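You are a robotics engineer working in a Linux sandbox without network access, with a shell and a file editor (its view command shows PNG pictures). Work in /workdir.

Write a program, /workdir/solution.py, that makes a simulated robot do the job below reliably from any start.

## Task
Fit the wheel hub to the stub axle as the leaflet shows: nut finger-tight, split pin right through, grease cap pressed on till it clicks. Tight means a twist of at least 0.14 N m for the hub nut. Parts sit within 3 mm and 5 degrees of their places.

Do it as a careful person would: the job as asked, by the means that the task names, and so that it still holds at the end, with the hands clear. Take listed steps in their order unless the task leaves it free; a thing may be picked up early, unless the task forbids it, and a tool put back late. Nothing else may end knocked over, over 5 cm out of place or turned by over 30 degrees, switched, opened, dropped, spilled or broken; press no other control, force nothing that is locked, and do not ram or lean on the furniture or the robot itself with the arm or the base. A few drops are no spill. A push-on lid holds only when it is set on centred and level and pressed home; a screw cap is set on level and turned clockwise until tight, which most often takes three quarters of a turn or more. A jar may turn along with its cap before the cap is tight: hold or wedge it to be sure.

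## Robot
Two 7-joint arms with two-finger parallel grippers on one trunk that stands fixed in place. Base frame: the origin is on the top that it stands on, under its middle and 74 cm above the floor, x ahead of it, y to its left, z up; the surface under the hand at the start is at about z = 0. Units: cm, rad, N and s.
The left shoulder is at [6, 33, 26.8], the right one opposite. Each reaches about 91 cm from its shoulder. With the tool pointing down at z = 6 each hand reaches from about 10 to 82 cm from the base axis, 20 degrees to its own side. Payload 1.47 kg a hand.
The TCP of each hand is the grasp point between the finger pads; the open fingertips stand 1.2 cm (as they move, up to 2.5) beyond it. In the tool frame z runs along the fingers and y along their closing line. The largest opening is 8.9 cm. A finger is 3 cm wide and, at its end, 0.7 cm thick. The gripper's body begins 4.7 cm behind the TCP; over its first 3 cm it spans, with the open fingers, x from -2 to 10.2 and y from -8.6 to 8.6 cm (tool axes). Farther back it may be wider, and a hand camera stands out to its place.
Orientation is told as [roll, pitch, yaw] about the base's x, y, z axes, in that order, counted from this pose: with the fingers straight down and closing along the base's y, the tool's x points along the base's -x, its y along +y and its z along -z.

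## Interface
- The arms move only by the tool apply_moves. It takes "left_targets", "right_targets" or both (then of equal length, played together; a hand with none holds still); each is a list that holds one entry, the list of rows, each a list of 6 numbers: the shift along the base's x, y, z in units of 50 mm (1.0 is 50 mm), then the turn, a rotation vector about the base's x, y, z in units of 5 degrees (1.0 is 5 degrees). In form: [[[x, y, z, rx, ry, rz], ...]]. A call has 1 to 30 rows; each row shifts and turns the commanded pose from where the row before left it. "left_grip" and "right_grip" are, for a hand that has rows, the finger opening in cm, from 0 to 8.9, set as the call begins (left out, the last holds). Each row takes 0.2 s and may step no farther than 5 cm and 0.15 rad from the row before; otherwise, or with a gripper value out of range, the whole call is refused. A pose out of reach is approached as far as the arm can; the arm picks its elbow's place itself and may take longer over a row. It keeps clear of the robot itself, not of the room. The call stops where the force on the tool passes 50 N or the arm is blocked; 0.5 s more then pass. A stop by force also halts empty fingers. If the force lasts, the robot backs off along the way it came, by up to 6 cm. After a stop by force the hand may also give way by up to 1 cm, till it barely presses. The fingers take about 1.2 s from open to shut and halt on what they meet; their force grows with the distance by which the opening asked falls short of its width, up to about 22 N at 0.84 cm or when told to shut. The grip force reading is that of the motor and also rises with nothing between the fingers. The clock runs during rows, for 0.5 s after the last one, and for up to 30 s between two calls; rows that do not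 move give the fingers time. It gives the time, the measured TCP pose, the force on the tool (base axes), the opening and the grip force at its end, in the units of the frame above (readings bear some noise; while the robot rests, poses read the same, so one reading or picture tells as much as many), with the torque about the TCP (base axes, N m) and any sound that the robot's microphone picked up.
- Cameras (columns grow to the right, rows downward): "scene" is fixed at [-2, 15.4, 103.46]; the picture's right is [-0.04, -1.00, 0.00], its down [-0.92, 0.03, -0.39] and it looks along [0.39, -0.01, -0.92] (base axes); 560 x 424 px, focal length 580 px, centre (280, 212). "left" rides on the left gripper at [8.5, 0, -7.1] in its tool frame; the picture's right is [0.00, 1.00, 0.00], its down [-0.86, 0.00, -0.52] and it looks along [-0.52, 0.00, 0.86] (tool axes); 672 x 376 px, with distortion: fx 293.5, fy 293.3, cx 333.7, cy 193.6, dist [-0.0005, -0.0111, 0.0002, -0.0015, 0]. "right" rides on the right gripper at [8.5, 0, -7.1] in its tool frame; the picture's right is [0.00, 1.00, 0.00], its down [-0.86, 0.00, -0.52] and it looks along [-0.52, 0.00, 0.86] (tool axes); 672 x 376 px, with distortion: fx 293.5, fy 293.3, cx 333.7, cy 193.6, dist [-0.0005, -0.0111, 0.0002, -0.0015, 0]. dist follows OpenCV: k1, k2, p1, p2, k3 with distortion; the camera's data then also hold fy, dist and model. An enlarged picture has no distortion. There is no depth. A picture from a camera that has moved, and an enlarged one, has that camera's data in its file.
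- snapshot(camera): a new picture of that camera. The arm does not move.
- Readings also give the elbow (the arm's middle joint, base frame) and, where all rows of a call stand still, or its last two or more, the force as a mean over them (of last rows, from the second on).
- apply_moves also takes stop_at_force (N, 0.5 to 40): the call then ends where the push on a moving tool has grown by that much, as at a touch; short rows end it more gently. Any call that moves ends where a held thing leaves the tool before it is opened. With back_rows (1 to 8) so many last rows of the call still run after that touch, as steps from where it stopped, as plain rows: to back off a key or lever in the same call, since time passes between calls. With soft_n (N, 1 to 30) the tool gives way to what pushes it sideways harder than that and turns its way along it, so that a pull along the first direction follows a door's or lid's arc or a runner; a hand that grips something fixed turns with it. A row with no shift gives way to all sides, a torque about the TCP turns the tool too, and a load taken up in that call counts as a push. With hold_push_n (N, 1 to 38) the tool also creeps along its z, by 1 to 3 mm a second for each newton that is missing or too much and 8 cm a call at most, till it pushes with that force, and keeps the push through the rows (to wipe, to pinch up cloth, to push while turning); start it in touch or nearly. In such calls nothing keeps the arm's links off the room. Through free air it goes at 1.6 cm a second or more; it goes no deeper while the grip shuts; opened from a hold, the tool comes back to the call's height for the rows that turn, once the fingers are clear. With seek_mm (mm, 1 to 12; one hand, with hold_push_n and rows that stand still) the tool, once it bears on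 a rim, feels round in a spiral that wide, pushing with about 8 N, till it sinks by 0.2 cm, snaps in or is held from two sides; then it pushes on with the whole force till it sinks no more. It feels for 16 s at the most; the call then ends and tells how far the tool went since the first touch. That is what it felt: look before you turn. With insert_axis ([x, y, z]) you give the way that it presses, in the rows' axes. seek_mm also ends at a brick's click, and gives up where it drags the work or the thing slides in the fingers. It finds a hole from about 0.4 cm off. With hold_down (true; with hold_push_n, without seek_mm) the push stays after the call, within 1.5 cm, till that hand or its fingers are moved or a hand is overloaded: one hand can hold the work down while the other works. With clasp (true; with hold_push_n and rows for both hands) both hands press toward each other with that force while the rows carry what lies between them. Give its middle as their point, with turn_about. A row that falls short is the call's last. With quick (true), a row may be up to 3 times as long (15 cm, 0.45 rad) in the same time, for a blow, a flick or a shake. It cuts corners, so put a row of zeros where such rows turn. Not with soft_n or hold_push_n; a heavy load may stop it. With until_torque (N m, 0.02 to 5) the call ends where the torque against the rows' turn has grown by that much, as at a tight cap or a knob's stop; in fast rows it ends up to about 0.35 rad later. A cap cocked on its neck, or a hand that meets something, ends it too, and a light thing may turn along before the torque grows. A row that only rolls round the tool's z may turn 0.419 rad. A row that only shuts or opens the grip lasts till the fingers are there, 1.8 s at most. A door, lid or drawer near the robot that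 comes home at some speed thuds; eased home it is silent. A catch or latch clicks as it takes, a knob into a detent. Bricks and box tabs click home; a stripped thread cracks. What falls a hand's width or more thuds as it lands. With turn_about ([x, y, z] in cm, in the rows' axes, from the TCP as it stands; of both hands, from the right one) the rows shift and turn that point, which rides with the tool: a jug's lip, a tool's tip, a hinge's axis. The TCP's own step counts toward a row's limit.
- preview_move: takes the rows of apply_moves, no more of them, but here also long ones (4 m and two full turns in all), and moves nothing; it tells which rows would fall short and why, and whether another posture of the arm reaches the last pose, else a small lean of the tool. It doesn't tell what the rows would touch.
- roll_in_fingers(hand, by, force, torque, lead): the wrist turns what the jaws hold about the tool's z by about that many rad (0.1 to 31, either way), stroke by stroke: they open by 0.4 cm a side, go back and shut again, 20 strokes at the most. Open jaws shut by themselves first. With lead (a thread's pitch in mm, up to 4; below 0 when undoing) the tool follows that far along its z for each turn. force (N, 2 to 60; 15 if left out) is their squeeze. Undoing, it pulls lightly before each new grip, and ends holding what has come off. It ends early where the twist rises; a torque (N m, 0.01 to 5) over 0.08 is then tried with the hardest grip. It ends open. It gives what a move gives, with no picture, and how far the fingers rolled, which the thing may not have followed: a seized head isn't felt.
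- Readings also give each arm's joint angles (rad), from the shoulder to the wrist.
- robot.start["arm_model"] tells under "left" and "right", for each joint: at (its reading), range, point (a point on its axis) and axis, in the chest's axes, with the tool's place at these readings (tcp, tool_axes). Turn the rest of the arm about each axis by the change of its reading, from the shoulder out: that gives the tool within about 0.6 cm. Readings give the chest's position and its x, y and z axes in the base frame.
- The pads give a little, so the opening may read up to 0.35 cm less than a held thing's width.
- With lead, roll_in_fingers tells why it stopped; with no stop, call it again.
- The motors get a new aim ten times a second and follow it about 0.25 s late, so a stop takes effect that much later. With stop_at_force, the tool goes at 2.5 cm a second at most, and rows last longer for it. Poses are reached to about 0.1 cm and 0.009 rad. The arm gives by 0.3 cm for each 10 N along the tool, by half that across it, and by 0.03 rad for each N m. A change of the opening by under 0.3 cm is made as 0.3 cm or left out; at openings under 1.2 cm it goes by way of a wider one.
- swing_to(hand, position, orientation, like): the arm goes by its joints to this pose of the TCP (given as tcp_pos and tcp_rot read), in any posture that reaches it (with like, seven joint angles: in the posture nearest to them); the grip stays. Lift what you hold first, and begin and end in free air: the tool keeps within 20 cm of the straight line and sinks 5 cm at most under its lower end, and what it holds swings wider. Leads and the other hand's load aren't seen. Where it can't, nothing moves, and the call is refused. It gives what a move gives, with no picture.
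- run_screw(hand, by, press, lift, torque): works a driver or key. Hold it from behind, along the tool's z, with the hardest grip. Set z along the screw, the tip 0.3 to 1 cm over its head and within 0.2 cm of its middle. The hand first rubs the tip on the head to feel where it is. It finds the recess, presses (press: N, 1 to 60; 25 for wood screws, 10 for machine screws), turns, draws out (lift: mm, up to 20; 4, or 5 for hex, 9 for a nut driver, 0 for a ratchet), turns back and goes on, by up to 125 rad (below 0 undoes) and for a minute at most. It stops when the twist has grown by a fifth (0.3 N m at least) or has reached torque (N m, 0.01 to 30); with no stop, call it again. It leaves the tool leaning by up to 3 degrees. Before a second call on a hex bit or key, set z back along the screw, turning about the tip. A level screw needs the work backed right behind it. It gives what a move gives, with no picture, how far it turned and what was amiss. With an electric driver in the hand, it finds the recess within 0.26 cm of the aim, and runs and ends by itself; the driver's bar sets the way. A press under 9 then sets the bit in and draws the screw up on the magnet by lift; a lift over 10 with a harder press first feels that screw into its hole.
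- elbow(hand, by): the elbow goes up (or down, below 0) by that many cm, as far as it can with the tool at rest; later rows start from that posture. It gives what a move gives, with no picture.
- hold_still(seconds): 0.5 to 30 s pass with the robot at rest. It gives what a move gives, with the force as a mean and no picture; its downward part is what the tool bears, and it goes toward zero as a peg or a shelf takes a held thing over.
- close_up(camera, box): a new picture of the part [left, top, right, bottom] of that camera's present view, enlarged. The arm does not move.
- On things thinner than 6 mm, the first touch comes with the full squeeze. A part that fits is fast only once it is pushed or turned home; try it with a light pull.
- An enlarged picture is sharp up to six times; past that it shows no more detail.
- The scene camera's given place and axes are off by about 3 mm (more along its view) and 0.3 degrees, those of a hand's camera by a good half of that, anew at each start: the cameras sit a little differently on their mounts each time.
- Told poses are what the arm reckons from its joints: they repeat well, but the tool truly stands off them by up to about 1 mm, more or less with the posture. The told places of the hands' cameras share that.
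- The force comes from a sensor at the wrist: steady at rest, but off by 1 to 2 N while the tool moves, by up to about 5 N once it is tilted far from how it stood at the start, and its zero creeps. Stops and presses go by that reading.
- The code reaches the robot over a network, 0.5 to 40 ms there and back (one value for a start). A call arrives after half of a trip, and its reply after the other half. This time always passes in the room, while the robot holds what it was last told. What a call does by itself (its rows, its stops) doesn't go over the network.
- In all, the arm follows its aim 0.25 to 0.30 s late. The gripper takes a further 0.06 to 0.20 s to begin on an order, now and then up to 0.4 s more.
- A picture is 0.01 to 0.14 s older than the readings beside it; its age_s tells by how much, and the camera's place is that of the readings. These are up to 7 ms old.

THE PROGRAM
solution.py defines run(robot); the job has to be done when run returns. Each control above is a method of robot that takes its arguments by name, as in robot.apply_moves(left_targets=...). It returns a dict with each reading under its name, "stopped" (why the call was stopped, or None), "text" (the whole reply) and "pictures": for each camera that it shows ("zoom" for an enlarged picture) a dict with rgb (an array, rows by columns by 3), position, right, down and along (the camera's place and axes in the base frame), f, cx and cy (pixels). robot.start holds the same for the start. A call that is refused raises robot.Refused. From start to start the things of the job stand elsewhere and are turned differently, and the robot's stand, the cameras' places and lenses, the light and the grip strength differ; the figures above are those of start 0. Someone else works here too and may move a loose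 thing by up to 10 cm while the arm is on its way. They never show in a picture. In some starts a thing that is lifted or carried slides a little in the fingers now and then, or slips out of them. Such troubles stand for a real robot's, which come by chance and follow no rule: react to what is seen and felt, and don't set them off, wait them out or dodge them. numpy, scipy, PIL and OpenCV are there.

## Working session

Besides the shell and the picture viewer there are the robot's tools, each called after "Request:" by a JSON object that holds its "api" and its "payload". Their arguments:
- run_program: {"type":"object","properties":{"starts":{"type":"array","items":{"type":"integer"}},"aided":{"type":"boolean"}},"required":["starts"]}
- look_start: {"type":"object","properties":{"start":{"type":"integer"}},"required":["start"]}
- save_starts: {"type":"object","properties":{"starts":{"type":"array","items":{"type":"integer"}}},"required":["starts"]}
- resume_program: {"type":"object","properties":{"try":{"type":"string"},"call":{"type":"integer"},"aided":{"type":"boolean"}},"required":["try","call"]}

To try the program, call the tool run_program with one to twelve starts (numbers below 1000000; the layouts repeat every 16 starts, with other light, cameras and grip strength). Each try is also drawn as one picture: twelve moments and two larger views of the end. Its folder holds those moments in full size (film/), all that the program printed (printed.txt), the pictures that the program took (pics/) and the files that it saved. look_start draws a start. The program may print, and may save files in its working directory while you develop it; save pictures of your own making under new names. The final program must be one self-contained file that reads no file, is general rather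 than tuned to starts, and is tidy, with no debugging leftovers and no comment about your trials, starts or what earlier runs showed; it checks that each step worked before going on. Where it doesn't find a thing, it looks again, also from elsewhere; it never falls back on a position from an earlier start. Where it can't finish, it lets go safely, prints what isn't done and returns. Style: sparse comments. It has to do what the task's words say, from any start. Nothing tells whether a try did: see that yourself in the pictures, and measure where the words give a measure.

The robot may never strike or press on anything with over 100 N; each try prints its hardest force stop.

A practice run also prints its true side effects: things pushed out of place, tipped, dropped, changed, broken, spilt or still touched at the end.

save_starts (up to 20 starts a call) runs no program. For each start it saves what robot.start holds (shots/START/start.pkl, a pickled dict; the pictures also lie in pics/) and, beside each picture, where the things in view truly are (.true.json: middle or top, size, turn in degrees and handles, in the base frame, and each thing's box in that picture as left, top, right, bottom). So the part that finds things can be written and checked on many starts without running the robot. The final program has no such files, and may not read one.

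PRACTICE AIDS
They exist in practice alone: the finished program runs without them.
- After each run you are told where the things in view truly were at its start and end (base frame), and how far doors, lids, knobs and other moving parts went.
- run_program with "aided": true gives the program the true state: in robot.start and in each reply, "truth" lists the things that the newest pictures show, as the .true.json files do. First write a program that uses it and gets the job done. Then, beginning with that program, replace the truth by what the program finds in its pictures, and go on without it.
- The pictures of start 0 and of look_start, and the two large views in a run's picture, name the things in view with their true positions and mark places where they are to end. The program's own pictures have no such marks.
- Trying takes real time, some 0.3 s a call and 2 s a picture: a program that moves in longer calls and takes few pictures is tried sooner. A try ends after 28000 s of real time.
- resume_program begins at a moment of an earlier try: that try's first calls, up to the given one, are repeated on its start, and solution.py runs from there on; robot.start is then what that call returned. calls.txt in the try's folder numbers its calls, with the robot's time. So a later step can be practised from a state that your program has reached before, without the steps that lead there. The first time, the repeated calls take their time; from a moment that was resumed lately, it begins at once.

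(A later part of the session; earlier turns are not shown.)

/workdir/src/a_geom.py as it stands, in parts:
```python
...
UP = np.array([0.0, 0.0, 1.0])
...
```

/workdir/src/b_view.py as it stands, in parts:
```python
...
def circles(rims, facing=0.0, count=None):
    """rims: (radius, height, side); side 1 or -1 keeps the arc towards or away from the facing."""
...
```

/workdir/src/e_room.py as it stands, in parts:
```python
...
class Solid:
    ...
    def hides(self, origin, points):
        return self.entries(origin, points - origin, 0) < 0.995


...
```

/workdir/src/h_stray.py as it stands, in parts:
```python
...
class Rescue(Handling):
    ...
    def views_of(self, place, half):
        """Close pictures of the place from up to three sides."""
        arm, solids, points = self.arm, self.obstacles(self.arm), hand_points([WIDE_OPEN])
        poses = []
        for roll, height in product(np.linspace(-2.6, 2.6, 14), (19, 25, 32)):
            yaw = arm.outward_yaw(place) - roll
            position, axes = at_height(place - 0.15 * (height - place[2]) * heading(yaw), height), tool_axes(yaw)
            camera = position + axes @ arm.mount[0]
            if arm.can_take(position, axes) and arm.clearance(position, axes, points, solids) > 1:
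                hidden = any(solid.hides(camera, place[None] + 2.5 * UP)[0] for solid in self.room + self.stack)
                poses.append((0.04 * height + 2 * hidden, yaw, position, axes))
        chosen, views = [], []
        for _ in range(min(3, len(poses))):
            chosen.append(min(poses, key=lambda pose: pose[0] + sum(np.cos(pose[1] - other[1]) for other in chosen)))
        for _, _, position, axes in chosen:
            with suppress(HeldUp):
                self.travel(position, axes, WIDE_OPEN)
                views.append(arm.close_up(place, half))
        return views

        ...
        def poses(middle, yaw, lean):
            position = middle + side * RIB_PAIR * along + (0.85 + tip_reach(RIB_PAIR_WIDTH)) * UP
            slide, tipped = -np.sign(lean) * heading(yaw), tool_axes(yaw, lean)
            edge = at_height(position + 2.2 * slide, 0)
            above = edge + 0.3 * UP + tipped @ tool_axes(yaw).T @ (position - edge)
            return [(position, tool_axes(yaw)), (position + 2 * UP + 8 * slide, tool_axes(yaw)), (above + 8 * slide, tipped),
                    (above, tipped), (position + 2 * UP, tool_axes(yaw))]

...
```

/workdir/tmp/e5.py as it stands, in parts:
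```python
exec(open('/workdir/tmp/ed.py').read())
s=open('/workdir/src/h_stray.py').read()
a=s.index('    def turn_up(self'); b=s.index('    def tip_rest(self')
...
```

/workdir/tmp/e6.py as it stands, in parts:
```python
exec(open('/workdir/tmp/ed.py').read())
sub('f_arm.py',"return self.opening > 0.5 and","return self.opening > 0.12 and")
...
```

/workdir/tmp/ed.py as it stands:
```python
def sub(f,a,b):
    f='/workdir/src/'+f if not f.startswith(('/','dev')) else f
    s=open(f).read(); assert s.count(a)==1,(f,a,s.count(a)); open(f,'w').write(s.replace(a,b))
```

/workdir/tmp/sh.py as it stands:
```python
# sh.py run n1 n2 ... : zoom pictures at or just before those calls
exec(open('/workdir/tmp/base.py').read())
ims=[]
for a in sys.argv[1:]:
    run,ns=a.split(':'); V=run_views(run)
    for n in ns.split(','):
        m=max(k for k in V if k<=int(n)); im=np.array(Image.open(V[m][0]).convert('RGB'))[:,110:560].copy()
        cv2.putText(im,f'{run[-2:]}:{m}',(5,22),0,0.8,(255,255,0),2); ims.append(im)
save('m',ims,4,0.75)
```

Request:
{"api": "run_program", "payload": {"starts": [100,101,102,103,104,105,106,107,108,109,110,111], "aided": true}}

```text
start 100: the program ran to its end; ended at 866 s after 555 calls; force stops 0; side effects: none; picture: runs/053_start100/film.png
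truly, at the start (base frame, cm): brown grease seal middle [21.5, -21.1, 0.4], turned -90.0 degrees; large taper bearing middle [18.7, -1.3, 0.8], turned -144.0 degrees; black bearing spacer middle [17.5, -10.9, 1.1], turned -33.0 degrees; wheel hub middle [33.2, -4.7, 2.7], turned 96.0 degrees; small taper bearing middle [14.2, 13.0, 0.7], turned 156.0 degrees; thrust washer middle [58.4, -31.8, 1.5], turned -52.0 degrees; slotted nut lock middle [42.3, -43.3, 0.9], turned 137.0 degrees; split pin middle [62.2, -36.7, 1.5], turned -52.0 degrees; orange centring ring middle [74.3, -28.6, 0.5], turned 37.0 degrees; hub nut middle [42.0, -36.3, 0.5], turned -85.0 degrees; grease cap middle [33.7, -28.4, 1.9], turned -53.0 degrees; leaflet middle [58.0, 4.6, 13.3], turned -50.0 degrees; ribbed parts rest middle [60.4, -34.4, 0.7], turned -52.0 degrees
truly, at the end (base frame, cm): brown grease seal middle [36.8, -15.6, 4.6], turned -40.0 degrees; large taper bearing middle [36.8, -15.6, 5.8], turned 152.0 degrees; black bearing spacer middle [36.8, -15.6, 7.6], turned -67.0 degrees; wheel hub middle [36.8, -15.6, 7.8], turned 47.0 degrees; small taper bearing middle [36.8, -15.6, 9.5], turned 144.0 degrees; thrust washer middle [36.8, -15.6, 10.4], turned 8.0 degrees; slotted nut lock middle [36.8, -15.6, 11.9], turned -165.0 degrees; orange centring ring middle [36.7, -15.6, 8.6], turned 77.0 degrees; hub nut middle [36.8, -15.6, 11.2], turned -15.0 degrees; grease cap middle [36.8, -15.6, 11.6], turned -33.0 degrees
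TROUBLE 95.7 a part slipped out of the fingers
TROUBLE 148.5 a part slipped out of the fingers
TROUBLE 372.4 a part slipped out of the fingers
TROUBLE 599.0 a part slipped out of the fingers
TROUBLE 730.9 a part slipped out of the fingers

start 101: the program ran to its end; ended at 967 s after 551 calls; force stops 0; side effects: none; picture: runs/053_start101/film.png
truly, at the start (base frame, cm): brown grease seal middle [26.1, 48.0, 0.4], turned 19.0 degrees; large taper bearing middle [44.4, 38.7, 0.8], turned 136.0 degrees; black bearing spacer middle [26.4, 36.0, 1.1], turned -104.0 degrees; wheel hub middle [49.8, 24.3, 2.7], turned 132.0 degrees; small taper bearing middle [60.0, 33.7, 0.7], turned 122.0 degrees; thrust washer middle [13.9, 8.5, 1.5], turned -114.0 degrees; slotted nut lock middle [12.4, 16.3, 0.9], turned 165.0 degrees; split pin middle [11.4, 2.8, 1.5], turned -114.0 degrees; orange centring ring middle [40.1, 8.9, 0.5], turned 174.0 degrees; hub nut middle [37.2, 26.9, 0.5], turned -26.0 degrees; grease cap middle [24.3, 13.6, 1.9], turned -123.0 degrees; leaflet middle [54.7, -0.3, 13.3], turned -132.0 degrees; ribbed parts rest middle [12.6, 5.5, 0.7], turned -114.0 degrees
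truly, at the end (base frame, cm): wheel hub middle [34.0, 19.7, 7.8], turned 47.0 degrees; small taper bearing middle [34.0, 19.8, 9.5], turned 78.0 degrees; thrust washer middle [33.9, 19.8, 10.4], turned -69.0 degrees; slotted nut lock middle [34.0, 19.7, 11.9], turned 45.0 degrees; orange centring ring middle [34.0, 19.7, 8.6], turned -132.0 degrees; hub nut middle [33.9, 19.8, 11.2], turned -106.0 degrees; grease cap middle [34.0, 19.7, 11.6], turned -7.0 degrees
TROUBLE 184.9 a part slipped out of the fingers
TROUBLE 473.7 a part slipped out of the fingers
TROUBLE 658.3 a part slipped out of the fingers

start 102: the program ran to its end; ended at 850 s after 541 calls; force stops 0; side effects: none; picture: runs/053_start102/film.png
truly, at the start (base frame, cm): brown grease seal middle [17.1, -1.2, 0.4], turned 71.0 degrees; large taper bearing middle [44.1, -20.9, 0.8], turned -22.0 degrees; black bearing spacer middle [25.9, -20.8, 1.1], turned 67.0 degrees; wheel hub middle [30.1, -6.7, 2.7], turned -142.0 degrees; small taper bearing middle [37.8, 0.9, 0.7], turned 130.0 degrees; thrust washer middle [64.8, -20.6, 1.5], turned -39.0 degrees; slotted nut lock middle [35.4, -38.2, 0.9], turned 5.0 degrees; split pin middle [69.6, -24.6, 1.5], turned -39.0 degrees; orange centring ring middle [58.0, -26.3, 0.5], turned -162.0 degrees; hub nut middle [36.7, -25.7, 0.5], turned -160.0 degrees; grease cap middle [48.8, -13.5, 1.9], turned -60.0 degrees; leaflet middle [54.7, 10.0, 13.3], turned -50.0 degrees
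truly, at the end (base frame, cm): brown grease seal middle [36.8, -15.5, 4.6], turned 23.0 degrees; large taper bearing middle [36.8, -15.6, 5.8], turned -127.0 degrees; black bearing spacer middle [36.8, -15.6, 7.6], turned 39.0 degrees; wheel hub middle [36.9, -15.6, 7.8], turned -133.0 degrees; small taper bearing middle [36.8, -15.6, 9.5], turned 85.0 degrees; thrust washer middle [36.7, -15.6, 10.4], turned -145.0 degrees; slotted nut lock middle [36.7, -15.6, 11.9], turned 15.0 degrees; orange centring ring middle [36.8, -15.6, 8.6], turned -60.0 degrees; hub nut middle [36.8, -15.6, 11.2], turned -15.0 degrees; grease cap middle [36.9, -15.6, 11.6], turned -65.0 degrees
TROUBLE 199.3 a part slipped out of the fingers
TROUBLE 332.4 a part slipped out of the fingers
TROUBLE 469.1 a part slipped out of the fingers
TROUBLE 503.1 the hand could not get at the thrust washer
TROUBLE 760.2 the centring ring cannot be taken where it was seen

start 103: the program ran to its end; ended at 627 s after 420 calls; force stops 0; side effects: none; picture: runs/053_start103/film.png
truly, at the start (base frame, cm): brown grease seal middle [26.7, -18.1, 0.4], turned 151.0 degrees; wheel hub middle [27.9, 3.3, 2.7], turned 34.0 degrees; small taper bearing middle [14.9, -3.3, 0.7], turned 116.0 degrees; thrust washer middle [50.9, -18.5, 1.5], turned -17.0 degrees; slotted nut lock middle [38.1, -4.1, 0.9], turned 54.0 degrees; split pin middle [56.9, -20.2, 1.5], turned -17.0 degrees; orange centring ring middle [72.2, -32.8, 0.5], turned 132.0 degrees; hub nut middle [35.2, -33.4, 0.5], turned 145.0 degrees; grease cap middle [39.2, -26.3, 1.9], turned 57.0 degrees; leaflet middle [62.0, -1.6, 13.3], turned -52.0 degrees; ribbed parts rest middle [54.1, -19.4, 0.7],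 turned -17.0 degrees
truly, at the end (base frame, cm): brown grease seal middle [36.8, -15.6, 4.6], turned 136.0 degrees; large taper bearing middle [36.8, -15.6, 5.8], turned -137.0 degrees; black bearing spacer middle [36.8, -15.6, 7.6], turned -156.0 degrees; wheel hub middle [36.8, -15.6, 7.8], turned 43.0 degrees; small taper bearing middle [36.8, -15.6, 9.5], turned 87.0 degrees; thrust washer middle [36.7, -15.6, 10.4], turned 34.0 degrees; slotted nut lock middle [36.8, -15.6, 11.9], turned 15.0 degrees; orange centring ring middle [36.8, -15.6, 8.6], turned 176.0 degrees; hub nut middle [36.8, -15.6, 11.2], turned -75.0 degrees; grease cap middle [36.8, -15.6, 11.6], turned 147.0 degrees
TROUBLE 117.5 the hand could not get at the large bearing
TROUBLE 159.6 the hand could not get at the large bearing

start 104: the program ran to its end; ended at 661 s after 437 calls; force stops 0; side effects: none; picture: runs/053_start104/film.png
truly, at the start (base frame, cm): brown grease seal middle [23.2, 19.7, 0.4], turned -66.0 degrees; large taper bearing middle [25.2, -19.8, 0.8], turned 165.0 degrees; black bearing spacer middle [16.3, -23.6, 1.1], turned 88.0 degrees; wheel hub middle [23.7, 0.9, 2.7], turned 83.0 degrees; small taper bearing middle [45.5, -4.4, 0.7], turned -126.0 degrees; thrust washer middle [43.4, -23.3, 1.5], turned -36.0 degrees; slotted nut lock middle [69.7, -32.2, 0.9], turned 18.0 degrees; split pin middle [48.3, -27.0, 1.5], turned -36.0 degrees; orange centring ring middle [45.6, -39.5, 0.5], turned 99.0 degrees; hub nut middle [36.5, -30.7, 0.5], turned -22.0 degrees; grease cap middle [50.9, -16.2, 1.9], turned 118.0 degrees; leaflet middle [60.0, 1.4, 13.3], turned -45.0 degrees; ribbed parts rest middle [46.0, -25.3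, 0.7], turned -36.0 degrees
truly, at the end (base frame, cm): brown grease seal middle [36.7, -15.5, 4.6], turned -121.0 degrees; large taper bearing middle [36.8, -15.6, 5.8], turned -116.0 degrees; black bearing spacer middle [36.8, -15.6, 7.6], turned 80.0 degrees; wheel hub middle [36.7, -15.6, 7.8], turned 133.0 degrees; small taper bearing middle [36.8, -15.6, 9.5], turned -82.0 degrees; thrust washer middle [36.8, -15.6, 10.4], turned 35.0 degrees; slotted nut lock middle [36.8, -15.6, 11.9], turned 14.0 degrees; split pin middle [36.6, -15.5, 12.2], turned -46.0 degrees; orange centring ring middle [36.8, -15.6, 8.6], turned 155.0 degrees; hub nut middle [36.8, -15.6, 11.2], turned -15.0 degrees; grease cap middle [36.7, -15.6, 11.6], turned 143.0 degrees
TROUBLE 128.4 a part slipped out of the fingers
TROUBLE 269.7 a part slipped out of the fingers

start 105: the program ran to its end; ended at 682 s after 453 calls; force stops 0; side effects: none; picture: runs/053_start105/film.png
truly, at the start (base frame, cm): brown grease seal middle [34.9, 4.3, 0.4], turned 55.0 degrees; large taper bearing middle [22.2, -32.1, 0.8], turned -173.0 degrees; black bearing spacer middle [12.2, -4.9, 1.1], turned 98.0 degrees; wheel hub middle [25.9, -16.5, 2.7], turned -117.0 degrees; small taper bearing middle [38.8, -13.9, 0.7], turned 120.0 degrees; thrust washer middle [28.6, -48.0, 1.5], turned -83.0 degrees; slotted nut lock middle [46.7, -21.7, 0.9], turned 75.0 degrees; split pin middle [29.4, -54.1, 1.5], turned -83.0 degrees; orange centring ring middle [26.4, -69.3, 0.5], turned -119.0 degrees; hub nut middle [17.5, -39.2, 0.5], turned -50.0 degrees; grease cap middle [37.3, -35.9, 1.9], turned -126.0 degrees
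truly, at the end (base frame, cm): brown grease seal middle [35.0, -27.0, 4.6], turned 21.0 degrees; large taper bearing middle [35.0, -27.0, 5.8], turned 162.0 degrees; black bearing spacer middle [35.0, -27.0, 7.6], turned 38.0 degrees; wheel hub middle [34.9, -27.0, 7.8], turned 177.0 degrees; small taper bearing middle [35.0, -27.0, 9.5], turned 90.0 degrees; thrust washer middle [35.0, -27.0, 10.4], turned -24.0 degrees; slotted nut lock middle [35.0, -27.0, 11.9], turned 31.0 degrees; split pin middle [35.0, -26.8, 12.2], turned -90.0 degrees; orange centring ring middle [34.9, -27.0, 8.6], turned -63.0 degrees; hub nut middle [35.0, -27.0, 11.2], turned 60.0 degrees; grease cap middle [34.9, -27.0, 11.6], turned -36.0 degrees
TROUBLE 282.2 the fingers missed the hub nut
TROUBLE 565.4 the centring ring does not sit in its place

start 106: the program ran to its end; ended at 569 s after 383 calls; force stops 0; side effects: none; picture: runs/053_start106/film.png
truly, at the start (base frame, cm): brown grease seal middle [9.9, 9.3, 0.4], turned 87.0 degrees; large taper bearing middle [19.2, -23.9, 0.8], turned -95.0 degrees; black bearing spacer middle [16.3, -13.0, 1.1], turned -49.0 degrees; wheel hub middle [21.5, 1.5, 2.7], turned 74.0 degrees; thrust washer middle [53.2, -28.7, 1.5], turned -75.0 degrees; slotted nut lock middle [23.4, -34.4, 0.9], turned 36.0 degrees; split pin middle [54.7, -34.7, 1.5], turned -75.0 degrees; orange centring ring middle [48.6, -48.4, 0.5], turned 129.0 degrees; hub nut middle [34.9, -21.6, 0.5], turned 110.0 degrees; grease cap middle [44.9, -19.7, 1.9], turned 90.0 degrees; leaflet middle [52.8, 0.4, 13.3], turned -43.0 degrees; ribbed parts rest middle [54.0, -31.9, 0.7], turned -75.0 degrees
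truly, at the end (base frame, cm): brown grease seal middle [29.7, -15.5, 4.6], turned 53.0 degrees; large taper bearing middle [29.7, -15.6, 5.8], turned -154.0 degrees; black bearing spacer middle [29.7, -15.6, 7.6], turned -119.0 degrees; wheel hub middle [29.7, -15.6, 7.8], turned 47.0 degrees; small taper bearing middle [29.7, -15.6, 9.5], turned 22.0 degrees; thrust washer middle [29.7, -15.5, 10.4], turned 19.0 degrees; slotted nut lock middle [29.7, -15.5, 11.9], turned 76.0 degrees; orange centring ring middle [29.6, -15.6, 8.6], turned -162.0 degrees; hub nut middle [29.7, -15.6, 11.2], turned 165.0 degrees; grease cap middle [29.7, -15.6, 11.6], turned 120.0 degrees

start 107: the program ran to its end; ended at 596 s after 390 calls; force stops 0; side effects: none; picture: runs/053_start107/film.png
truly, at the start (base frame, cm): brown grease seal middle [38.0, -34.2, 0.4], turned -36.0 degrees; large taper bearing middle [31.3, 14.5, 0.8], turned 39.0 degrees; black bearing spacer middle [18.0, -24.8, 1.1], turned -19.0 degrees; wheel hub middle [32.1, -4.1, 2.7], turned -68.0 degrees; small taper bearing middle [16.5, 18.8, 0.7], turned 46.0 degrees; thrust washer middle [54.5, -36.6, 1.5], turned -25.0 degrees; slotted nut lock middle [49.2, -9.7, 0.9], turned -99.0 degrees; split pin middle [60.1, -39.2, 1.5], turned -25.0 degrees; orange centring ring middle [42.1, -49.8, 0.5], turned -176.0 degrees; hub nut middle [29.4, -31.0, 0.5], turned -9.0 degrees; grease cap middle [45.5, -29.3, 1.9], turned 14.0 degrees; leaflet middle [61.9, 1.9, 13.3], turned -42.0 degrees
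truly, at the end (base frame, cm): brown grease seal middle [36.8, -15.6, 4.6], turned -7.0 degrees; large taper bearing middle [36.8, -15.6, 5.8], turned -117.0 degrees; black bearing spacer middle [36.8, -15.6, 7.6], turned -23.0 degrees; wheel hub middle [36.8, -15.5, 7.8], turned -44.0 degrees; small taper bearing middle [36.8, -15.5, 9.5], turned 108.0 degrees; thrust washer middle [36.7, -15.5, 10.4], turned 31.0 degrees; slotted nut lock middle [36.7, -15.6, 11.9], turned -45.0 degrees; split pin middle [36.7, -15.5, 12.2], turned -45.0 degrees; orange centring ring middle [36.8, -15.5, 8.6], turned -105.0 degrees; hub nut middle [36.8, -15.6, 11.2], turned -15.0 degrees; grease cap middle [36.8, -15.5, 11.6], turned 54.0 degrees
TROUBLE 140.8 the fingers missed the large bearing

start 108: the program ran to its end; ended at 653 s after 429 calls; force stops 0; side effects: none; picture: runs/053_start108/film.png
truly, at the start (base frame, cm): brown grease seal middle [14.7, -6.4, 0.4], turned -11.0 degrees; large taper bearing middle [42.5, 7.7, 0.8], turned -37.0 degrees; black bearing spacer middle [19.4, -17.9, 1.1], turned -1.0 degrees; wheel hub middle [40.9, -11.0, 2.7], turned -163.0 degrees; thrust washer middle [42.6, -48.3, 1.5], turned -98.0 degrees; slotted nut lock middle [29.6, -57.7, 0.9], turned -114.0 degrees; split pin middle [41.8, -54.4, 1.5], turned -98.0 degrees; orange centring ring middle [21.1, -28.2, 0.5], turned -53.0 degrees; hub nut middle [31.1, -37.7, 0.5], turned 123.0 degrees; grease cap middle [42.0, -37.8, 1.9], turned 174.0 degrees; ribbed parts rest middle [42.2, -51.5, 0.7], turned -98.0 degrees
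truly, at the end (base frame, cm): brown grease seal middle [35.0, -27.0, 4.6], turned -69.0 degrees; large taper bearing middle [35.0, -27.0, 5.8], turned -59.0 degrees; black bearing spacer middle [35.0, -27.0, 7.6], turned -36.0 degrees; wheel hub middle [34.9, -27.0, 7.8], turned 91.0 degrees; small taper bearing middle [35.0, -27.0, 9.5], turned -16.0 degrees; thrust washer middle [35.0, -27.0, 10.4], turned -24.0 degrees; slotted nut lock middle [35.1, -27.0, 11.9], turned -28.0 degrees; split pin middle [35.0, -26.9, 12.2], turned -90.0 degrees; orange centring ring middle [35.0, -27.0, 8.6], turned -101.0 degrees; hub nut middle [35.0, -27.0, 11.2], turned -120.0 degrees; grease cap middle [34.9, -27.0, 11.6], turned 102.0 degrees
TROUBLE 514.1 the hand could not get at the centring ring
TROUBLE 580.3 a part slipped out of the fingers

start 109: the program ran to its end; ended at 637 s after 427 calls; force stops 0; side effects: none; picture: runs/053_start109/film.png
truly, at the start (base frame, cm): brown grease seal middle [14.7, -14.1, 0.4], turned -85.0 degrees; large taper bearing middle [23.7, -24.7, 0.8], turned 64.0 degrees; black bearing spacer middle [17.2, 12.5, 1.1], turned -51.0 degrees; wheel hub middle [23.0, 2.7, 2.7], turned 59.0 degrees; small taper bearing middle [8.2, 4.2, 0.7], turned 36.0 degrees; thrust washer middle [46.6, -32.1, 1.5], turned -72.0 degrees; slotted nut lock middle [29.4, -19.8, 0.9], turned 3.0 degrees; split pin middle [48.5, -38.0, 1.5], turned -72.0 degrees; orange centring ring middle [62.2, -28.0, 0.5], turned 29.0 degrees; hub nut middle [35.1, -22.6, 0.5], turned -109.0 degrees; grease cap middle [44.9, -12.7, 1.9], turned 86.0 degrees; ribbed parts rest middle [47.6, -35.3, 0.7], turned -72.0 degrees;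 leaflet middle [56.9, 4.1, 13.3], turned -55.0 degrees
truly, at the end (base frame, cm): brown grease seal middle [29.7, -8.5, 4.6], turned 172.0 degrees; large taper bearing middle [29.7, -8.5, 5.8], turned 154.0 degrees; black bearing spacer middle [29.7, -8.5, 7.6], turned 14.0 degrees; wheel hub middle [29.7, -8.5, 7.8], turned 43.0 degrees; small taper bearing middle [29.7, -8.5, 9.5], turned 26.0 degrees; thrust washer middle [29.7, -8.5, 10.4], turned 22.0 degrees; slotted nut lock middle [29.7, -8.4, 11.9], turned -165.0 degrees; split pin middle [29.6, -8.5, 12.2], turned -44.0 degrees; orange centring ring middle [29.7, -8.5, 8.6], turned 61.0 degrees; hub nut middle [29.7, -8.5, 11.2], turned -15.0 degrees; grease cap middle [29.7, -8.5, 11.6], turned 136.0 degrees
TROUBLE 83.1 the fingers missed the grease seal

start 110: the program ran to its end; ended at 581 s after 380 calls; force stops 0; side effects: none; picture: runs/053_start110/film.png
truly, at the start (base frame, cm): brown grease seal middle [21.5, 26.3, 0.4], turned -40.0 degrees; large taper bearing middle [67.8, 35.9, 0.8], turned 151.0 degrees; black bearing spacer middle [45.2, 34.3, 1.1], turned -121.0 degrees; wheel hub middle [53.0, 27.4, 2.7], turned 133.0 degrees; small taper bearing middle [25.9, 46.2, 0.7], turned 32.0 degrees; thrust washer middle [20.2, 12.2, 1.5], turned -139.0 degrees; slotted nut lock middle [39.4, 14.4, 0.9], turned -54.0 degrees; split pin middle [15.5, 8.1, 1.5], turned -139.0 degrees; orange centring ring middle [19.5, -19.7, 0.5], turned 62.0 degrees; hub nut middle [10.4, 12.7, 0.5], turned 129.0 degrees; grease cap middle [32.8, 8.3, 1.9], turned -87.0 degrees; leaflet middle [55.0, 3.2, 13.3], turned -133.0 degrees; ribbed parts rest middle [17.7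, 10.0, 0.7], turned -139.0 degrees
truly, at the end (base frame, cm): brown grease seal middle [34.0, 19.8, 4.6], turned -89.0 degrees; black bearing spacer middle [33.9, 19.8, 7.6], turned -131.0 degrees; wheel hub middle [33.9, 19.8, 7.8], turned 43.0 degrees; small taper bearing middle [33.9, 19.8, 9.5], turned -48.0 degrees; slotted nut lock middle [33.9, 19.8, 11.9], turned -14.0 degrees; orange centring ring middle [33.9, 19.9, 8.6], turned 6.0 degrees; hub nut middle [33.9, 19.8, 11.2], turned -165.0 degrees; grease cap middle [33.9, 19.8, 11.6], turned -52.0 degrees

start 111: the program ran to its end; ended at 1266 s after 737 calls; force stops 0; side effects: none; picture: runs/053_start111/film.png
truly, at the start (base frame, cm): brown grease seal middle [23.4, -19.8, 0.4], turned 163.0 degrees; large taper bearing middle [31.5, -1.8, 0.8], turned 69.0 degrees; black bearing spacer middle [3.4, 13.4, 1.1], turned -46.0 degrees; wheel hub middle [20.8, 4.6, 2.7], turned -60.0 degrees; small taper bearing middle [32.3, -24.9, 0.7], turned -74.0 degrees; thrust washer middle [53.9, -25.0, 1.5], turned -59.0 degrees; slotted nut lock middle [43.5, -31.4, 0.9], turned 25.0 degrees; split pin middle [57.1, -30.3, 1.5], turned -59.0 degrees; orange centring ring middle [68.6, -36.8, 0.5], turned -178.0 degrees; hub nut middle [42.4, -24.8, 0.5], turned 58.0 degrees; grease cap middle [46.3, -14.5, 1.9], turned 61.0 degrees; leaflet middle [51.9, 4.3, 13.3], turned -51.0 degrees; ribbed parts rest middle [55.6, -27.9, 0.7], turned -59.0 degrees
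truly, at the end (base frame, cm): brown grease seal middle [33.2, -12.1, 4.6], turned 125.0 degrees; wheel hub middle [33.2, -12.1, 7.8], turned -47.0 degrees; thrust washer middle [33.3, -12.0, 10.4], turned -150.0 degrees; slotted nut lock middle [33.3, -12.0, 11.9], turned 16.0 degrees; orange centring ring middle [33.2, -12.1, 8.6], turned -129.0 degrees; hub nut middle [33.2, -12.0, 11.2], turned 105.0 degrees; grease cap middle [33.2, -12.1, 11.6], turned 132.0 degrees
TROUBLE 274.2 a part slipped out of the fingers
TROUBLE 319.6 a part slipped out of the fingers
TROUBLE 813.8 the left arm was held up on its way
TROUBLE 834.5 the thrust washer could not be lifted
```

```bash
cd /workdir; dev/rl 053_start100 60 760 170 | grep -v "touch'\]\|fit ====\|calibrate\|note #" | head -50; echo; dev/rl 053_start111 260 1000 170 | grep -v "touch'\]\|calibrate\|note #" | head -60
```

```text
 94.2 #68 [22.39,-20.58,10.0] F [0.0,0.0,-0.4] ['st 5: LEFT']
 95.7 !! pick : a part slipped out of the fingers p[22.39 -20.58 10.] F[0. 0. -0.4] o4.0 g0.2
 121.4 track_down -> <grease seal [22.21 -20.48 0.01] 2.7 q0.85 t1> #84 TRUE [22.2,-20.5,0.4] z[0.0,0.7] yaw -93.0 tilt 0
 142.5 pick -> <hold [-0.03 -0. 2.68] pitch -5.6 yaw 0.1> p[22.63 -19.55 9.98] F[-0.1 -0.2 -0.6] o4.09 g2.3
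 144.5 #97 [45.24,-21.39,18.94] F [0.1,0.1,-0.1] ['heard: thud','st 18: LEFT']
 148.5 !! travel : a part slipped out of the fingers p[45.24 -21.39 18.94] F[0.1 0.1 -0.1] o4.0 g0.0
 198.4 track_down -> <grease seal [48.15 -42.8 0.04] -93.7 q0.85 t1> #129 TRUE [48.1,-42.8,0.4] z[0.0,0.7] yaw -87.0 tilt 0
 217.1 pick -> <hold [-0.06 -0. 2.56] pitch 0.3 yaw 0.0> p[48.14 -42.74 9.9] F[0. 0.2 -0.3] o4.09 g2.7
 230.6 lower foot [-0.02 -0.01 6.] p[36.8 -15.56 8.58] F[0. -0.3 -0.2] o5.55 g28.0
 250.8 pick -> <hold [-1.77 1.86 3.26] pitch 37.2 yaw 0.3> p[20.59 -5.81 9.45] F[0. -0.1 -0.6] o0.71 g27.8
 260.6 lower foot [0. -0.01 11.93] p[35.46 -15.11 16.05] F[-0.1 0. -0.5] o0.71 g27.8
 280.2 pick -> <hold [0.07 0. 3.] pitch 0.0 yaw -0.2> p[17.41 -10.86 10.1] F[-0.2 0.2 -0.5] o3.41 g27.6
 292.9 lower foot [0.03 0.01 6.5] p[36.79 -15.6 9.54] F[-0.2 0. 0.7] o3.41 g27.9
 310.7 pick -> <hold [-0.06 0. 5.7] pitch 0.1 yaw 90.1> p[33.22 -4.7 12.67] F[-0.1 0. -8.3] o5.21 g27.3
 325.7 lower foot [0. -0.01 5.08] p[36.82 -15.56 10.81] F[0.4 1.1 -8.1] o5.21 g27.1
 344.1 pick -> <hold [-0.01 -0. 2.93] pitch 0.1 yaw 0.0> p[14.25 12.95 10.] F[-0.2 -0.1 -0.1] o4.09 g26.9
 354.4 lower foot [-0.04 -0.01 10.05] p[36.75 -15.6 13.01] F[-0.5 0.1 0.] o4.09 g27.1
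 370.9 pick -> <hold [0.02 0. 2.55] pitch -0.1 yaw -0.1> p[58.45 -31.93 10.94] F[-0.8 0.1 0.] o3.56 g27.4
 370.9 #245 [58.47,-31.94,19.46] F [-0.3,0.3,0.3] ['heard: thud','st 3: LEFT']
 372.4 !! travel : a part slipped out of the fingers p[58.47 -31.94 19.46] F[-0.3 0.3 0.3] o0.0 g22.8
 397.0 track_down -> <thrust washer [55.78 -37.99 -0.05] 47.9 q0.70> #262 TRUE [55.8,-37.9,0.2] z[0.0,0.5] yaw 2.0 tilt 180
 411.5 pick -> <hold [0.01 -0. 2.58] pitch 0.1 yaw 0.1> p[55.77 -37.93 9.57] F[-0.5 -0.1 -0.2] o3.6 g26.9
 422.8 lower foot [0.04 -0.04 10.44] p[36.84 -15.62 13.05] F[-0.2 0.3 0.1] o3.6 g27.1
 439.8 pick -> <hold [-0. 0. 2.6] pitch -0.1 yaw -119.7> p[42.07 -36.58 9.72] F[-0.1 0.1 0.2] o2.39 g27.8
 449.3 lower foot [0.06 0.02 11.69] p[36.83 -15.56 14.33] F[-0.2 0.1 1.1] o2.39 g27.3
 535.9 #346 [36.8,-15.54,13.67] F [-0.5,-0.1,0.3] ['st 11: the torque grew by the amount asked']
 564.2 pick -> <hold [-0.01 -0. 2.59] pitch 0.0 yaw -145.2> p[42.32 -43.3 9.68] F[-0.2 0.3 0.1] o3.29 g28.1
 575.9 lower foot [0.07 0.02 11.03] p[36.85 -15.56 13.64] F[-0.7 0.1 1.2] o3.29 g28.0
 596.4 pick -> <hold [-1.26 0. 2.49] pitch -0.1 yaw 0.0> p[64. -39.01 10.8] F[-0.3 0.4 0.4] o0.96 g27.8
 597.6 #391 [56.01,-29.36,18.87] F [-0.5,0.5,0.3] ['heard: thud','st 5: LEFT']
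 599.0 !! travel : a part slipped out of the fingers p[56.01 -29.36 18.87] F[-0.5 0.5 0.3] o0.0 g22.5
 623.7 track_down -> <split pin [57.02 -35.97 0.39] 37.8 q0.49 t10> #407 TRUE [58.3,-34.9,0.6] z[0.3,0.8] yaw -142.0 tilt 165
 665.9 set_down #425 at [61.99 -37.33 3.64] [38.54 -0.]
 665.9 tip_rest -> [60.05 -38.87 4.29] #425p[62.03 -37.32 10.15] F[-0.5 0.3 0.2] o4.5 g0.1
 707.8 track_down -> <split pin [49.07 -42.29 -0.09] 25.4 q0.67 t8> #450 TRUE [50.6,-41.6,0.2] z[0.0,0.3] yaw -156.0 tilt 180
 729.5 pick -> <hold [-1.21 0. 2.56] pitch 8.4 yaw -0.4> p[49.25 -42.3 9.61] F[-0.5 0.4 0.3] o0.96 g27.2
 729.5 #462 [49.2,-42.28,19.12] F [-0.7,0.5,0.4] ['heard: thud','st 4: LEFT']
 730.9 !! travel : a part slipped out of the fingers p[49.2 -42.28 19.12] F[-0.7 0.5 0.4] o0.0 g20.9
 757.4 track_down -> <split pin [50.28 -41.84 -0.06] 42.2 q0.70 t5> #478 TRUE [51.5,-40.7,0.2] z[0.0,0.3] yaw -138.0 tilt 180

 260.2 fit ======== small bearing #173
 272.4 #182 [53.91,-25.1,10.96] F [-0.1,0.0,0.0] ['st 5: LEFT']
 274.2 !! pick : a part slipped out of the fingers p[53.91 -25.1 10.96] F[-0.1 0. 0.] o0.29 g1.8
 298.3 track_down -> <thrust washer [53.6 -25.32 1.27] -103.1 q0.81> #198 TRUE [53.7,-25.3,1.5] z[1.3,1.8] yaw -63.0 tilt 0
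 316.0 pick -> <hold [-0.02 -0. 2.55] pitch 0.2 yaw -0.0> p[53.59 -25.41 10.89] F[-0.1 0. -0.2] o3.56 g27.2
 317.2 #208 [41.96,-15.55,19.39] F [0.2,-0.1,0.3] ['st 10: LEFT']
 319.6 !! travel : a part slipped out of the fingers p[41.96 -15.55 19.39] F[0.2 -0.1 0.3] o0.0 g21.5
 813.8 tight way gap -2.4 start 2.4 left [11.95 -2.27 33.] -> [-3.69 10.36 33.]
 813.8 !! travel : the left arm was held up on its way p[11.92 -2.27 32.97] F[0.3 -0.1 0.] o8.84 g0.1
 813.8 track_down -> <thrust washer [51.65 -9.9 1.68] -50.7 q0.42 t88> #467 TRUE [41.7,-13.3,1.0] z[-0.1,2.1] yaw 129.0 tilt 155
 813.8 plan_snatch -> <left [49.82 -11.4 3.02] [39.47 34.38] w3.6 [0. 0.]> 
 834.5 !! turn_up : the thrust washer could not be lifted p[49.95 -11.4 3.04] F[0.3 0.3 -0.1] o0.0 g22.3
 864.6 track_down -> <thrust washer [41.67 -13.19 0.66] 56.6 q0.67 t25> #490 TRUE [41.7,-13.3,1.0] z[-0.1,2.1] yaw 129.0 tilt 155
 864.6 plan_snatch -> <left [41.75 -13.26 2.63] [-205.46 0.] w3.6 [0. 0.]> 
 906.3 set_down #506 at [29.86 -32.1 2.58] [-145.46 -5.73]
 906.3 carry_to_open -> [30. -32. 0.85] #506
 906.3 turn_up -> [30. -32. 0.85] #506p[29.29 -32.46 9.49] F[0.6 -0.3 -0.3] o4.91 g0.0
 939.8 track_down -> <thrust washer [29.98 -31.97 -0.13] -14.2 q0.70 t1> #522 TRUE [30.0,-32.0,0.2] z[0.0,0.5] yaw -172.0 tilt 180
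 957.4 pick -> <hold [0. -0. 2.57] pitch 0.0 yaw -0.1> p[30.07 -32.03 9.67] F[0.4 -0.3 -0.4] o3.56 g27.4
 968.4 lower foot [0.01 -0.01 10.52] p[33.23 -12.02 13.12] F[0.8 -3. 0.] o3.56 g28.0
 970.9 fit ======== thrust washer #545
 986.2 pick -> <hold [-0.02 -0. 2.61] pitch -0.1 yaw -59.9> p[42.38 -24.86 9.63] F[0.1 -0.4 -1.1] o2.41 g27.3
 994.4 lower foot [-0. -0.02 11.68] p[33.27 -12.09 14.29] F[0.5 -0.6 0.4] o2.41 g28.1
```

```bash
cd /workdir && dev/lg 053_start111 319 870 150 | grep "fit_stray\|calibrate\|get_free"; grep -n snapshot runs/053_start111/calls.txt | sed -n 8,14p | tr '\n' ';'; ls runs/053_start111/pics | grep -v zoom | grep png | tr '\n' ' '
```

```text
 353.2 fit_stray -> <thrust washer [42.98 -13.23 3.42] 51.0 q0.19 t38> #231 n3 at [41.75 -13.37 1.] span 2.6
 370.0 fit_stray -> <thrust washer [57.48 -29.49 2.02] -50.8 q0.15 t70> #239 n3 at [54.14 -26.16 1.] span 4.7
 401.1 fit_stray -> <thrust washer [36.26 -15.9 8.62] 44.7 q0.11 t65> #254 n3 at [36.39 -15.23 6.] span 4.5
 425.0 fit_stray -> <thrust washer [30.02 -15.27 6.] 0.0 q0.00> #264 n3 at [30.02 -15.27 6.] span 4.5
 449.3 fit_stray -> <thrust washer [38.73 -7.8 10.24] 129.7 q0.21 t52> #272 n3 at [36.35 -8.87 6.] span 4.5
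 472.8 fit_stray -> <thrust washer [29.98 -8.91 6.] 0.0 q0.00> #280 n3 at [29.98 -8.91 6.] span 4.5
 500.1 fit_stray -> <thrust washer [57.56 -29.56 1.98] -56.8 q0.16 t67> #294 n3 at [54.54 -25.16 1.] span 5.4
 538.8 fit_stray -> <thrust washer [57.46 -30.68 1.7] -55.3 q0.14 t76> #317 n3 at [55.7 -32.42 1.] span 1.5
 589.4 fit_stray -> <thrust washer [67.76 -34.66 1.38] -169.6 q0.16 t91> #342 n3 at [69.32 -33.29 1.] span 2.0
 622.6 fit_stray -> <thrust washer [51.65 -9.9 1.68] -50.7 q0.42 t88> #359 n3 at [47.59 -10.77 1.] span 3.4
 697.5 fit_stray -> <thrust washer [57.5 -29.57 1.94] -51.4 q0.14 t69> #400 n3 at [54.13 -27.12 1.] span 5.1
 753.0 calibrate left [33.22 -12.04 -0.01] 135.4 [0.03 -0.03 -0.13 0.13 0.34 0.1]
 781.8 fit_stray -> <thrust washer [12.6 32.86 1.18] -89.0 q0.21 t64> #451 n3 at [21.5 26.56 1.] span 11.4
 864.6 fit_stray -> <thrust washer [41.67 -13.19 0.66] 56.6 q0.67 t25> #490 n3 at [41.71 -13.4 1.] span 2.4
218:218 333.2 s snapshot;243:243 378.9 s snapshot;284:284 483.9 s snapshot;297:297 505.1 s snapshot;300:300 510.0 s snapshot;304:304 519.0 s snapshot;307:307 521.9 s snapshot;000_left.png 000_right.png 000_scene.png 004_left.png 005_right.png 044_right.png 053_right.png 059_right.png 064_right.png 217_right.png 252_right.png 280_right.png 325_right.png 338_right.png 342_right.png 346_right.png 349_right.png 364_right.png 367_right.png 370_right.png 375_right.png 391_right.png 411_right.png 416_right.png 420_right.png 422_right.png 425_right.png 428_right.png 433_right.png 435_right.png 438_right.png 452_right.png 487_left.png 489_left.png 505_left.png 508_left.png 512_left.png 514_left.png 517_left.png 530_left.png 562_left.png 
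```

```bash
cd /workdir && grep close_up runs/053_start111/calls.txt | awk '($1>218 && $1<=231)||($1>475&&$1<=490){printf "%s,",$1}'; python3 tmp/sh.py 053_start111:$(grep close_up runs/053_start111/calls.txt | awk '($1>218 && $1<=231)||($1>475&&$1<=490){printf "%s,",$1}' | sed 's/,$//')
```

```text
223,227,231,484,487,490,
```

View /workdir/tmp/m.png

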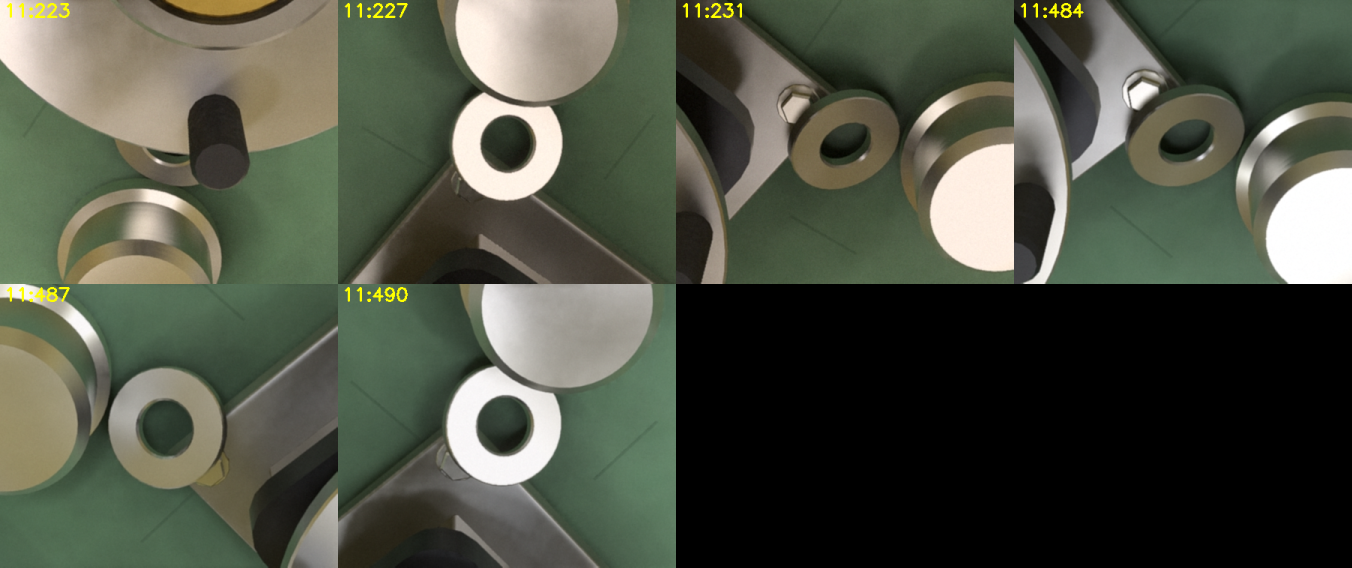

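```bash
cd /workdir && python3 - <<'E'
exec(open('tmp/ed.py').read())
sub('h_stray.py',"""        poses = []
        for roll, height in product(np.linspace(-2.6""","""        spots, poses = place + circles([(1.2, 0, 0), (0.5, 2.5, 0)], count=6).points, []
        for roll, height in product(np.linspace(-2.6""")
sub('h_stray.py',"""                hidden = any(solid.hides(camera, place[None] + 2.5 * UP)[0] for solid in self.room + self.stack)
                poses.append((0.04 * height + 2 * hidden, yaw, position, axes))""","""                hidden = np.any([solid.hides(camera, spots) for solid in solids], axis=0).mean()
                poses.append((0.04 * height + 4 * hidden, yaw, position, axes))""")
E
f(){ echo "== $1"; dev/lg 053_start$1 $2 $3 200 | grep -v "note ->\|look_round\|fit_stray\|state \|put_back\|axle_in"; }; f 102 485 530; f 103 100 200; f 105 268 300; f 107 128 170;  f 108 500 560; f 109 70 100
```

```text
== 102
 488.4 track_down -> <thrust washer [55.68 -35.31 0.] 15.3 q0.82 t1> #300 TRUE [55.6,-35.4,0.2] z[0.0,0.5] yaw -136.0 tilt 0
 488.4 plan_grasp -> <right turn 175 lean 0 shift 0> 
 488.4 plan_grasp -> <right turn 130 lean 0 shift 0> 
 496.6 approach -> <thrust washer [55.7 -35.33 0.11] -0.0 q0.91> <right turn 130 lean 0 shift 0> #304 TRUE [55.6,-35.4,0.2] z[0.0,0.5] yaw -136.0 tilt 0
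 500.8 #308 [55.72,-35.33,3.36] F [0.4,0.3,0.3] ['st 3: touch']
 503.1 TROUBLE in pick : the hand could not get at the thrust washer p[55.65 -35.36 10.3] F[0.4 0.3 0.4] Mz0.0 o4.75 g0.0
 525.4 track_down -> <thrust washer [55.68 -35.31 0.02] 49.3 q0.85 t1> #323 TRUE [55.6,-35.4,0.2] z[0.0,0.5] yaw -136.0 tilt 0
 525.4 plan_grasp -> <right turn 175 lean 0 shift 0> 
 525.4 plan_grasp -> <right turn 235 lean 0 shift 0> 
== 103
 110.1 approach -> <large bearing [17.1 -29.18 0.03] -0.0 q0.81> <right WALL turn 80 lean -0.65 shift 1> #79 TRUE [17.2,-29.1,0.8] z[0.0,1.5] yaw -137.0 tilt 0
 117.5 TROUBLE in pick : the hand could not get at the large bearing p[17.5 -23.94 9.94] F[-0.3 1.2 -0.2] Mz0.07 o1.91 g0.1
 142.8 track_down -> <large bearing [17.09 -29.14 -0.07] 4.0 q0.59 t1> #102 TRUE [17.2,-29.1,0.8] z[0.0,1.5] yaw -137.0 tilt 0
 142.8 plan_grasp -> <right WALL turn 80 lean -0.65 shift 1> 
 142.8 plan_grasp -> <right WALL turn 320 lean -0.65 shift -1> 
 152.2 approach -> <large bearing [17.14 -29.11 0.06] -0.0 q0.77> <right WALL turn 320 lean -0.65 shift -1> #106 TRUE [17.2,-29.1,0.8] z[0.0,1.5] yaw -137.0 tilt 0
 159.6 TROUBLE in pick : the hand could not get at the large bearing p[20.85 -32.81 10.01] F[-0.5 -0.3 0.] Mz-0.04 o1.91 g0.0
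 184.9 track_down -> <large bearing [17.14 -29.12 -0.05] -49.6 q0.63 t1> #128 TRUE [17.2,-29.1,0.8] z[0.0,1.5] yaw -137.0 tilt 0
 184.9 plan_grasp -> <right WALL turn 80 lean -0.65 shift 1> 
 184.9 plan_grasp -> <right WALL turn 200 lean 0.65 shift -1> 
 195.6 approach -> <large bearing [17.14 -29.09 -0.] -0.0 q0.87> <right WALL turn 200 lean 0.65 shift -1> #132 TRUE [17.2,-29.1,0.8] z[0.0,1.5] yaw -137.0 tilt 0
== 105
 272.0 approach -> <hub nut [17.53 -39.23 0.04] 40.2 q0.96> <right turn 120 lean 0.3 shift 0> #198 TRUE [17.5,-39.2,0.5] z[0.0,1.0] yaw -50.0 tilt 0
 282.2 TROUBLE in pick : the fingers missed the hub nut p[20.23 -40.14 9.77] F[-0.4 -0.5 0.3] Mz-0.03 o3.58 g0.1
== 107
 130.8 approach -> <large bearing [31.32 14.5 0.05] -0.0 q0.94> <right WALL turn 200 lean -0.65 shift 1> #88 TRUE [31.3,14.5,0.8] z[0.0,1.5] yaw 39.0 tilt 0
 140.8 TROUBLE in pick : the fingers missed the large bearing p[26.95 12.29 9.35] F[0.2 0.3 -0.3] Mz-0.04 o1.88 g0.0
 166.2 track_down -> <large bearing [26.78 9.4 -0.02] 157.9 q0.68 t1> #110 TRUE [26.7,9.4,0.8] z[0.0,1.5] yaw 36.0 tilt 0
 166.2 plan_grasp -> <right WALL turn 330 lean -0.65 shift 1> 
 166.2 plan_grasp -> <right WALL turn 330 lean -0.65 shift 1> 
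== 108
 502.2 pin_in_hole -> <split pin [35.02 -28.6 12.05] 89.4 q0.59> 0.13 #334A0.55[34.98 -28.45 12.05]t1 B0.59[35.02 -28.6 12.05]t17TRUE [35.0,-26.9,12.2] z[12.0,12.5] yaw -90.0 tilt 15
 502.2 fit ======== split pin #334
 502.2 plan_grasp -> <right turn 230 lean 0.3 shift 0> 
 507.7 approach -> <centring ring [21.17 -28.19 0.03] 0.0 q0.80> <right turn 230 lean 0.3 shift 0> #337 TRUE [21.1,-28.2,0.5] z[0.0,1.0] yaw -53.0 tilt 0
 511.3 #340 [21.64,-27.61,3.03] F [0.2,0.1,0.1] ['st 6: touch']
 514.1 TROUBLE in pick : the hand could not get at the centring ring p[22.91 -26.04 9.76] F[0. 0. -0.2] Mz0.01 o7.41 g0.1
 534.5 track_down -> <centring ring [16.69 -23.73 -0.02] 0.1 q0.52 t1> #355 TRUE [16.7,-23.7,0.5] z[0.0,1.0] yaw -60.0 tilt 0
 534.5 plan_grasp -> <right turn 220 lean 0.3 shift 0> 
 534.5 plan_grasp -> <right turn 220 lean 0.4 shift -0.4> 
 543.6 approach -> <centring ring [16.75 -23.73 0.04] 0.0 q0.81> <right turn 220 lean 0.4 shift -0.4> #359 TRUE [16.7,-23.7,0.5] z[0.0,1.0] yaw -60.0 tilt 0
 553.4 pick -> <hold [0.64 -0. 2.59] pitch -23.2 yaw 0.3> p[19.17 -21.7 9.07] F[0.5 0.2 -0.3] Mz0.0 o5.92 g27.2
 558.8 measure_hold -> <hold [0.67 0.01 2.61] pitch -23.3 yaw 0.3> #370 A0.85[35.06 -26.99 13.83]t0 B0.85[35.03 -26.99 13.82]t0 o5.92 g26.9 was [0.64 -0. 2.59] TRUE [35.0,-27.0,14.3] z[13.8,14.8] yaw 
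== 109
 71.6 approach -> <grease seal [14.72 -14.11 0.05] 0.0 q0.81> <right turn 245 lean 0.1 shift 0> #58 TRUE [14.7,-14.1,0.4] z[0.0,0.7] yaw -85.0 tilt 0
 75.1 #61 [14.91,-13.9,1.99] F [-0.5,-0.4,1.0] ['st 15: touch']
 83.1 TROUBLE in pick : the fingers missed the grease seal p[15.18 -13.19 9.62] F[-0.2 0.5 -0.2] Mz0.0 o7.08 g0.0
```

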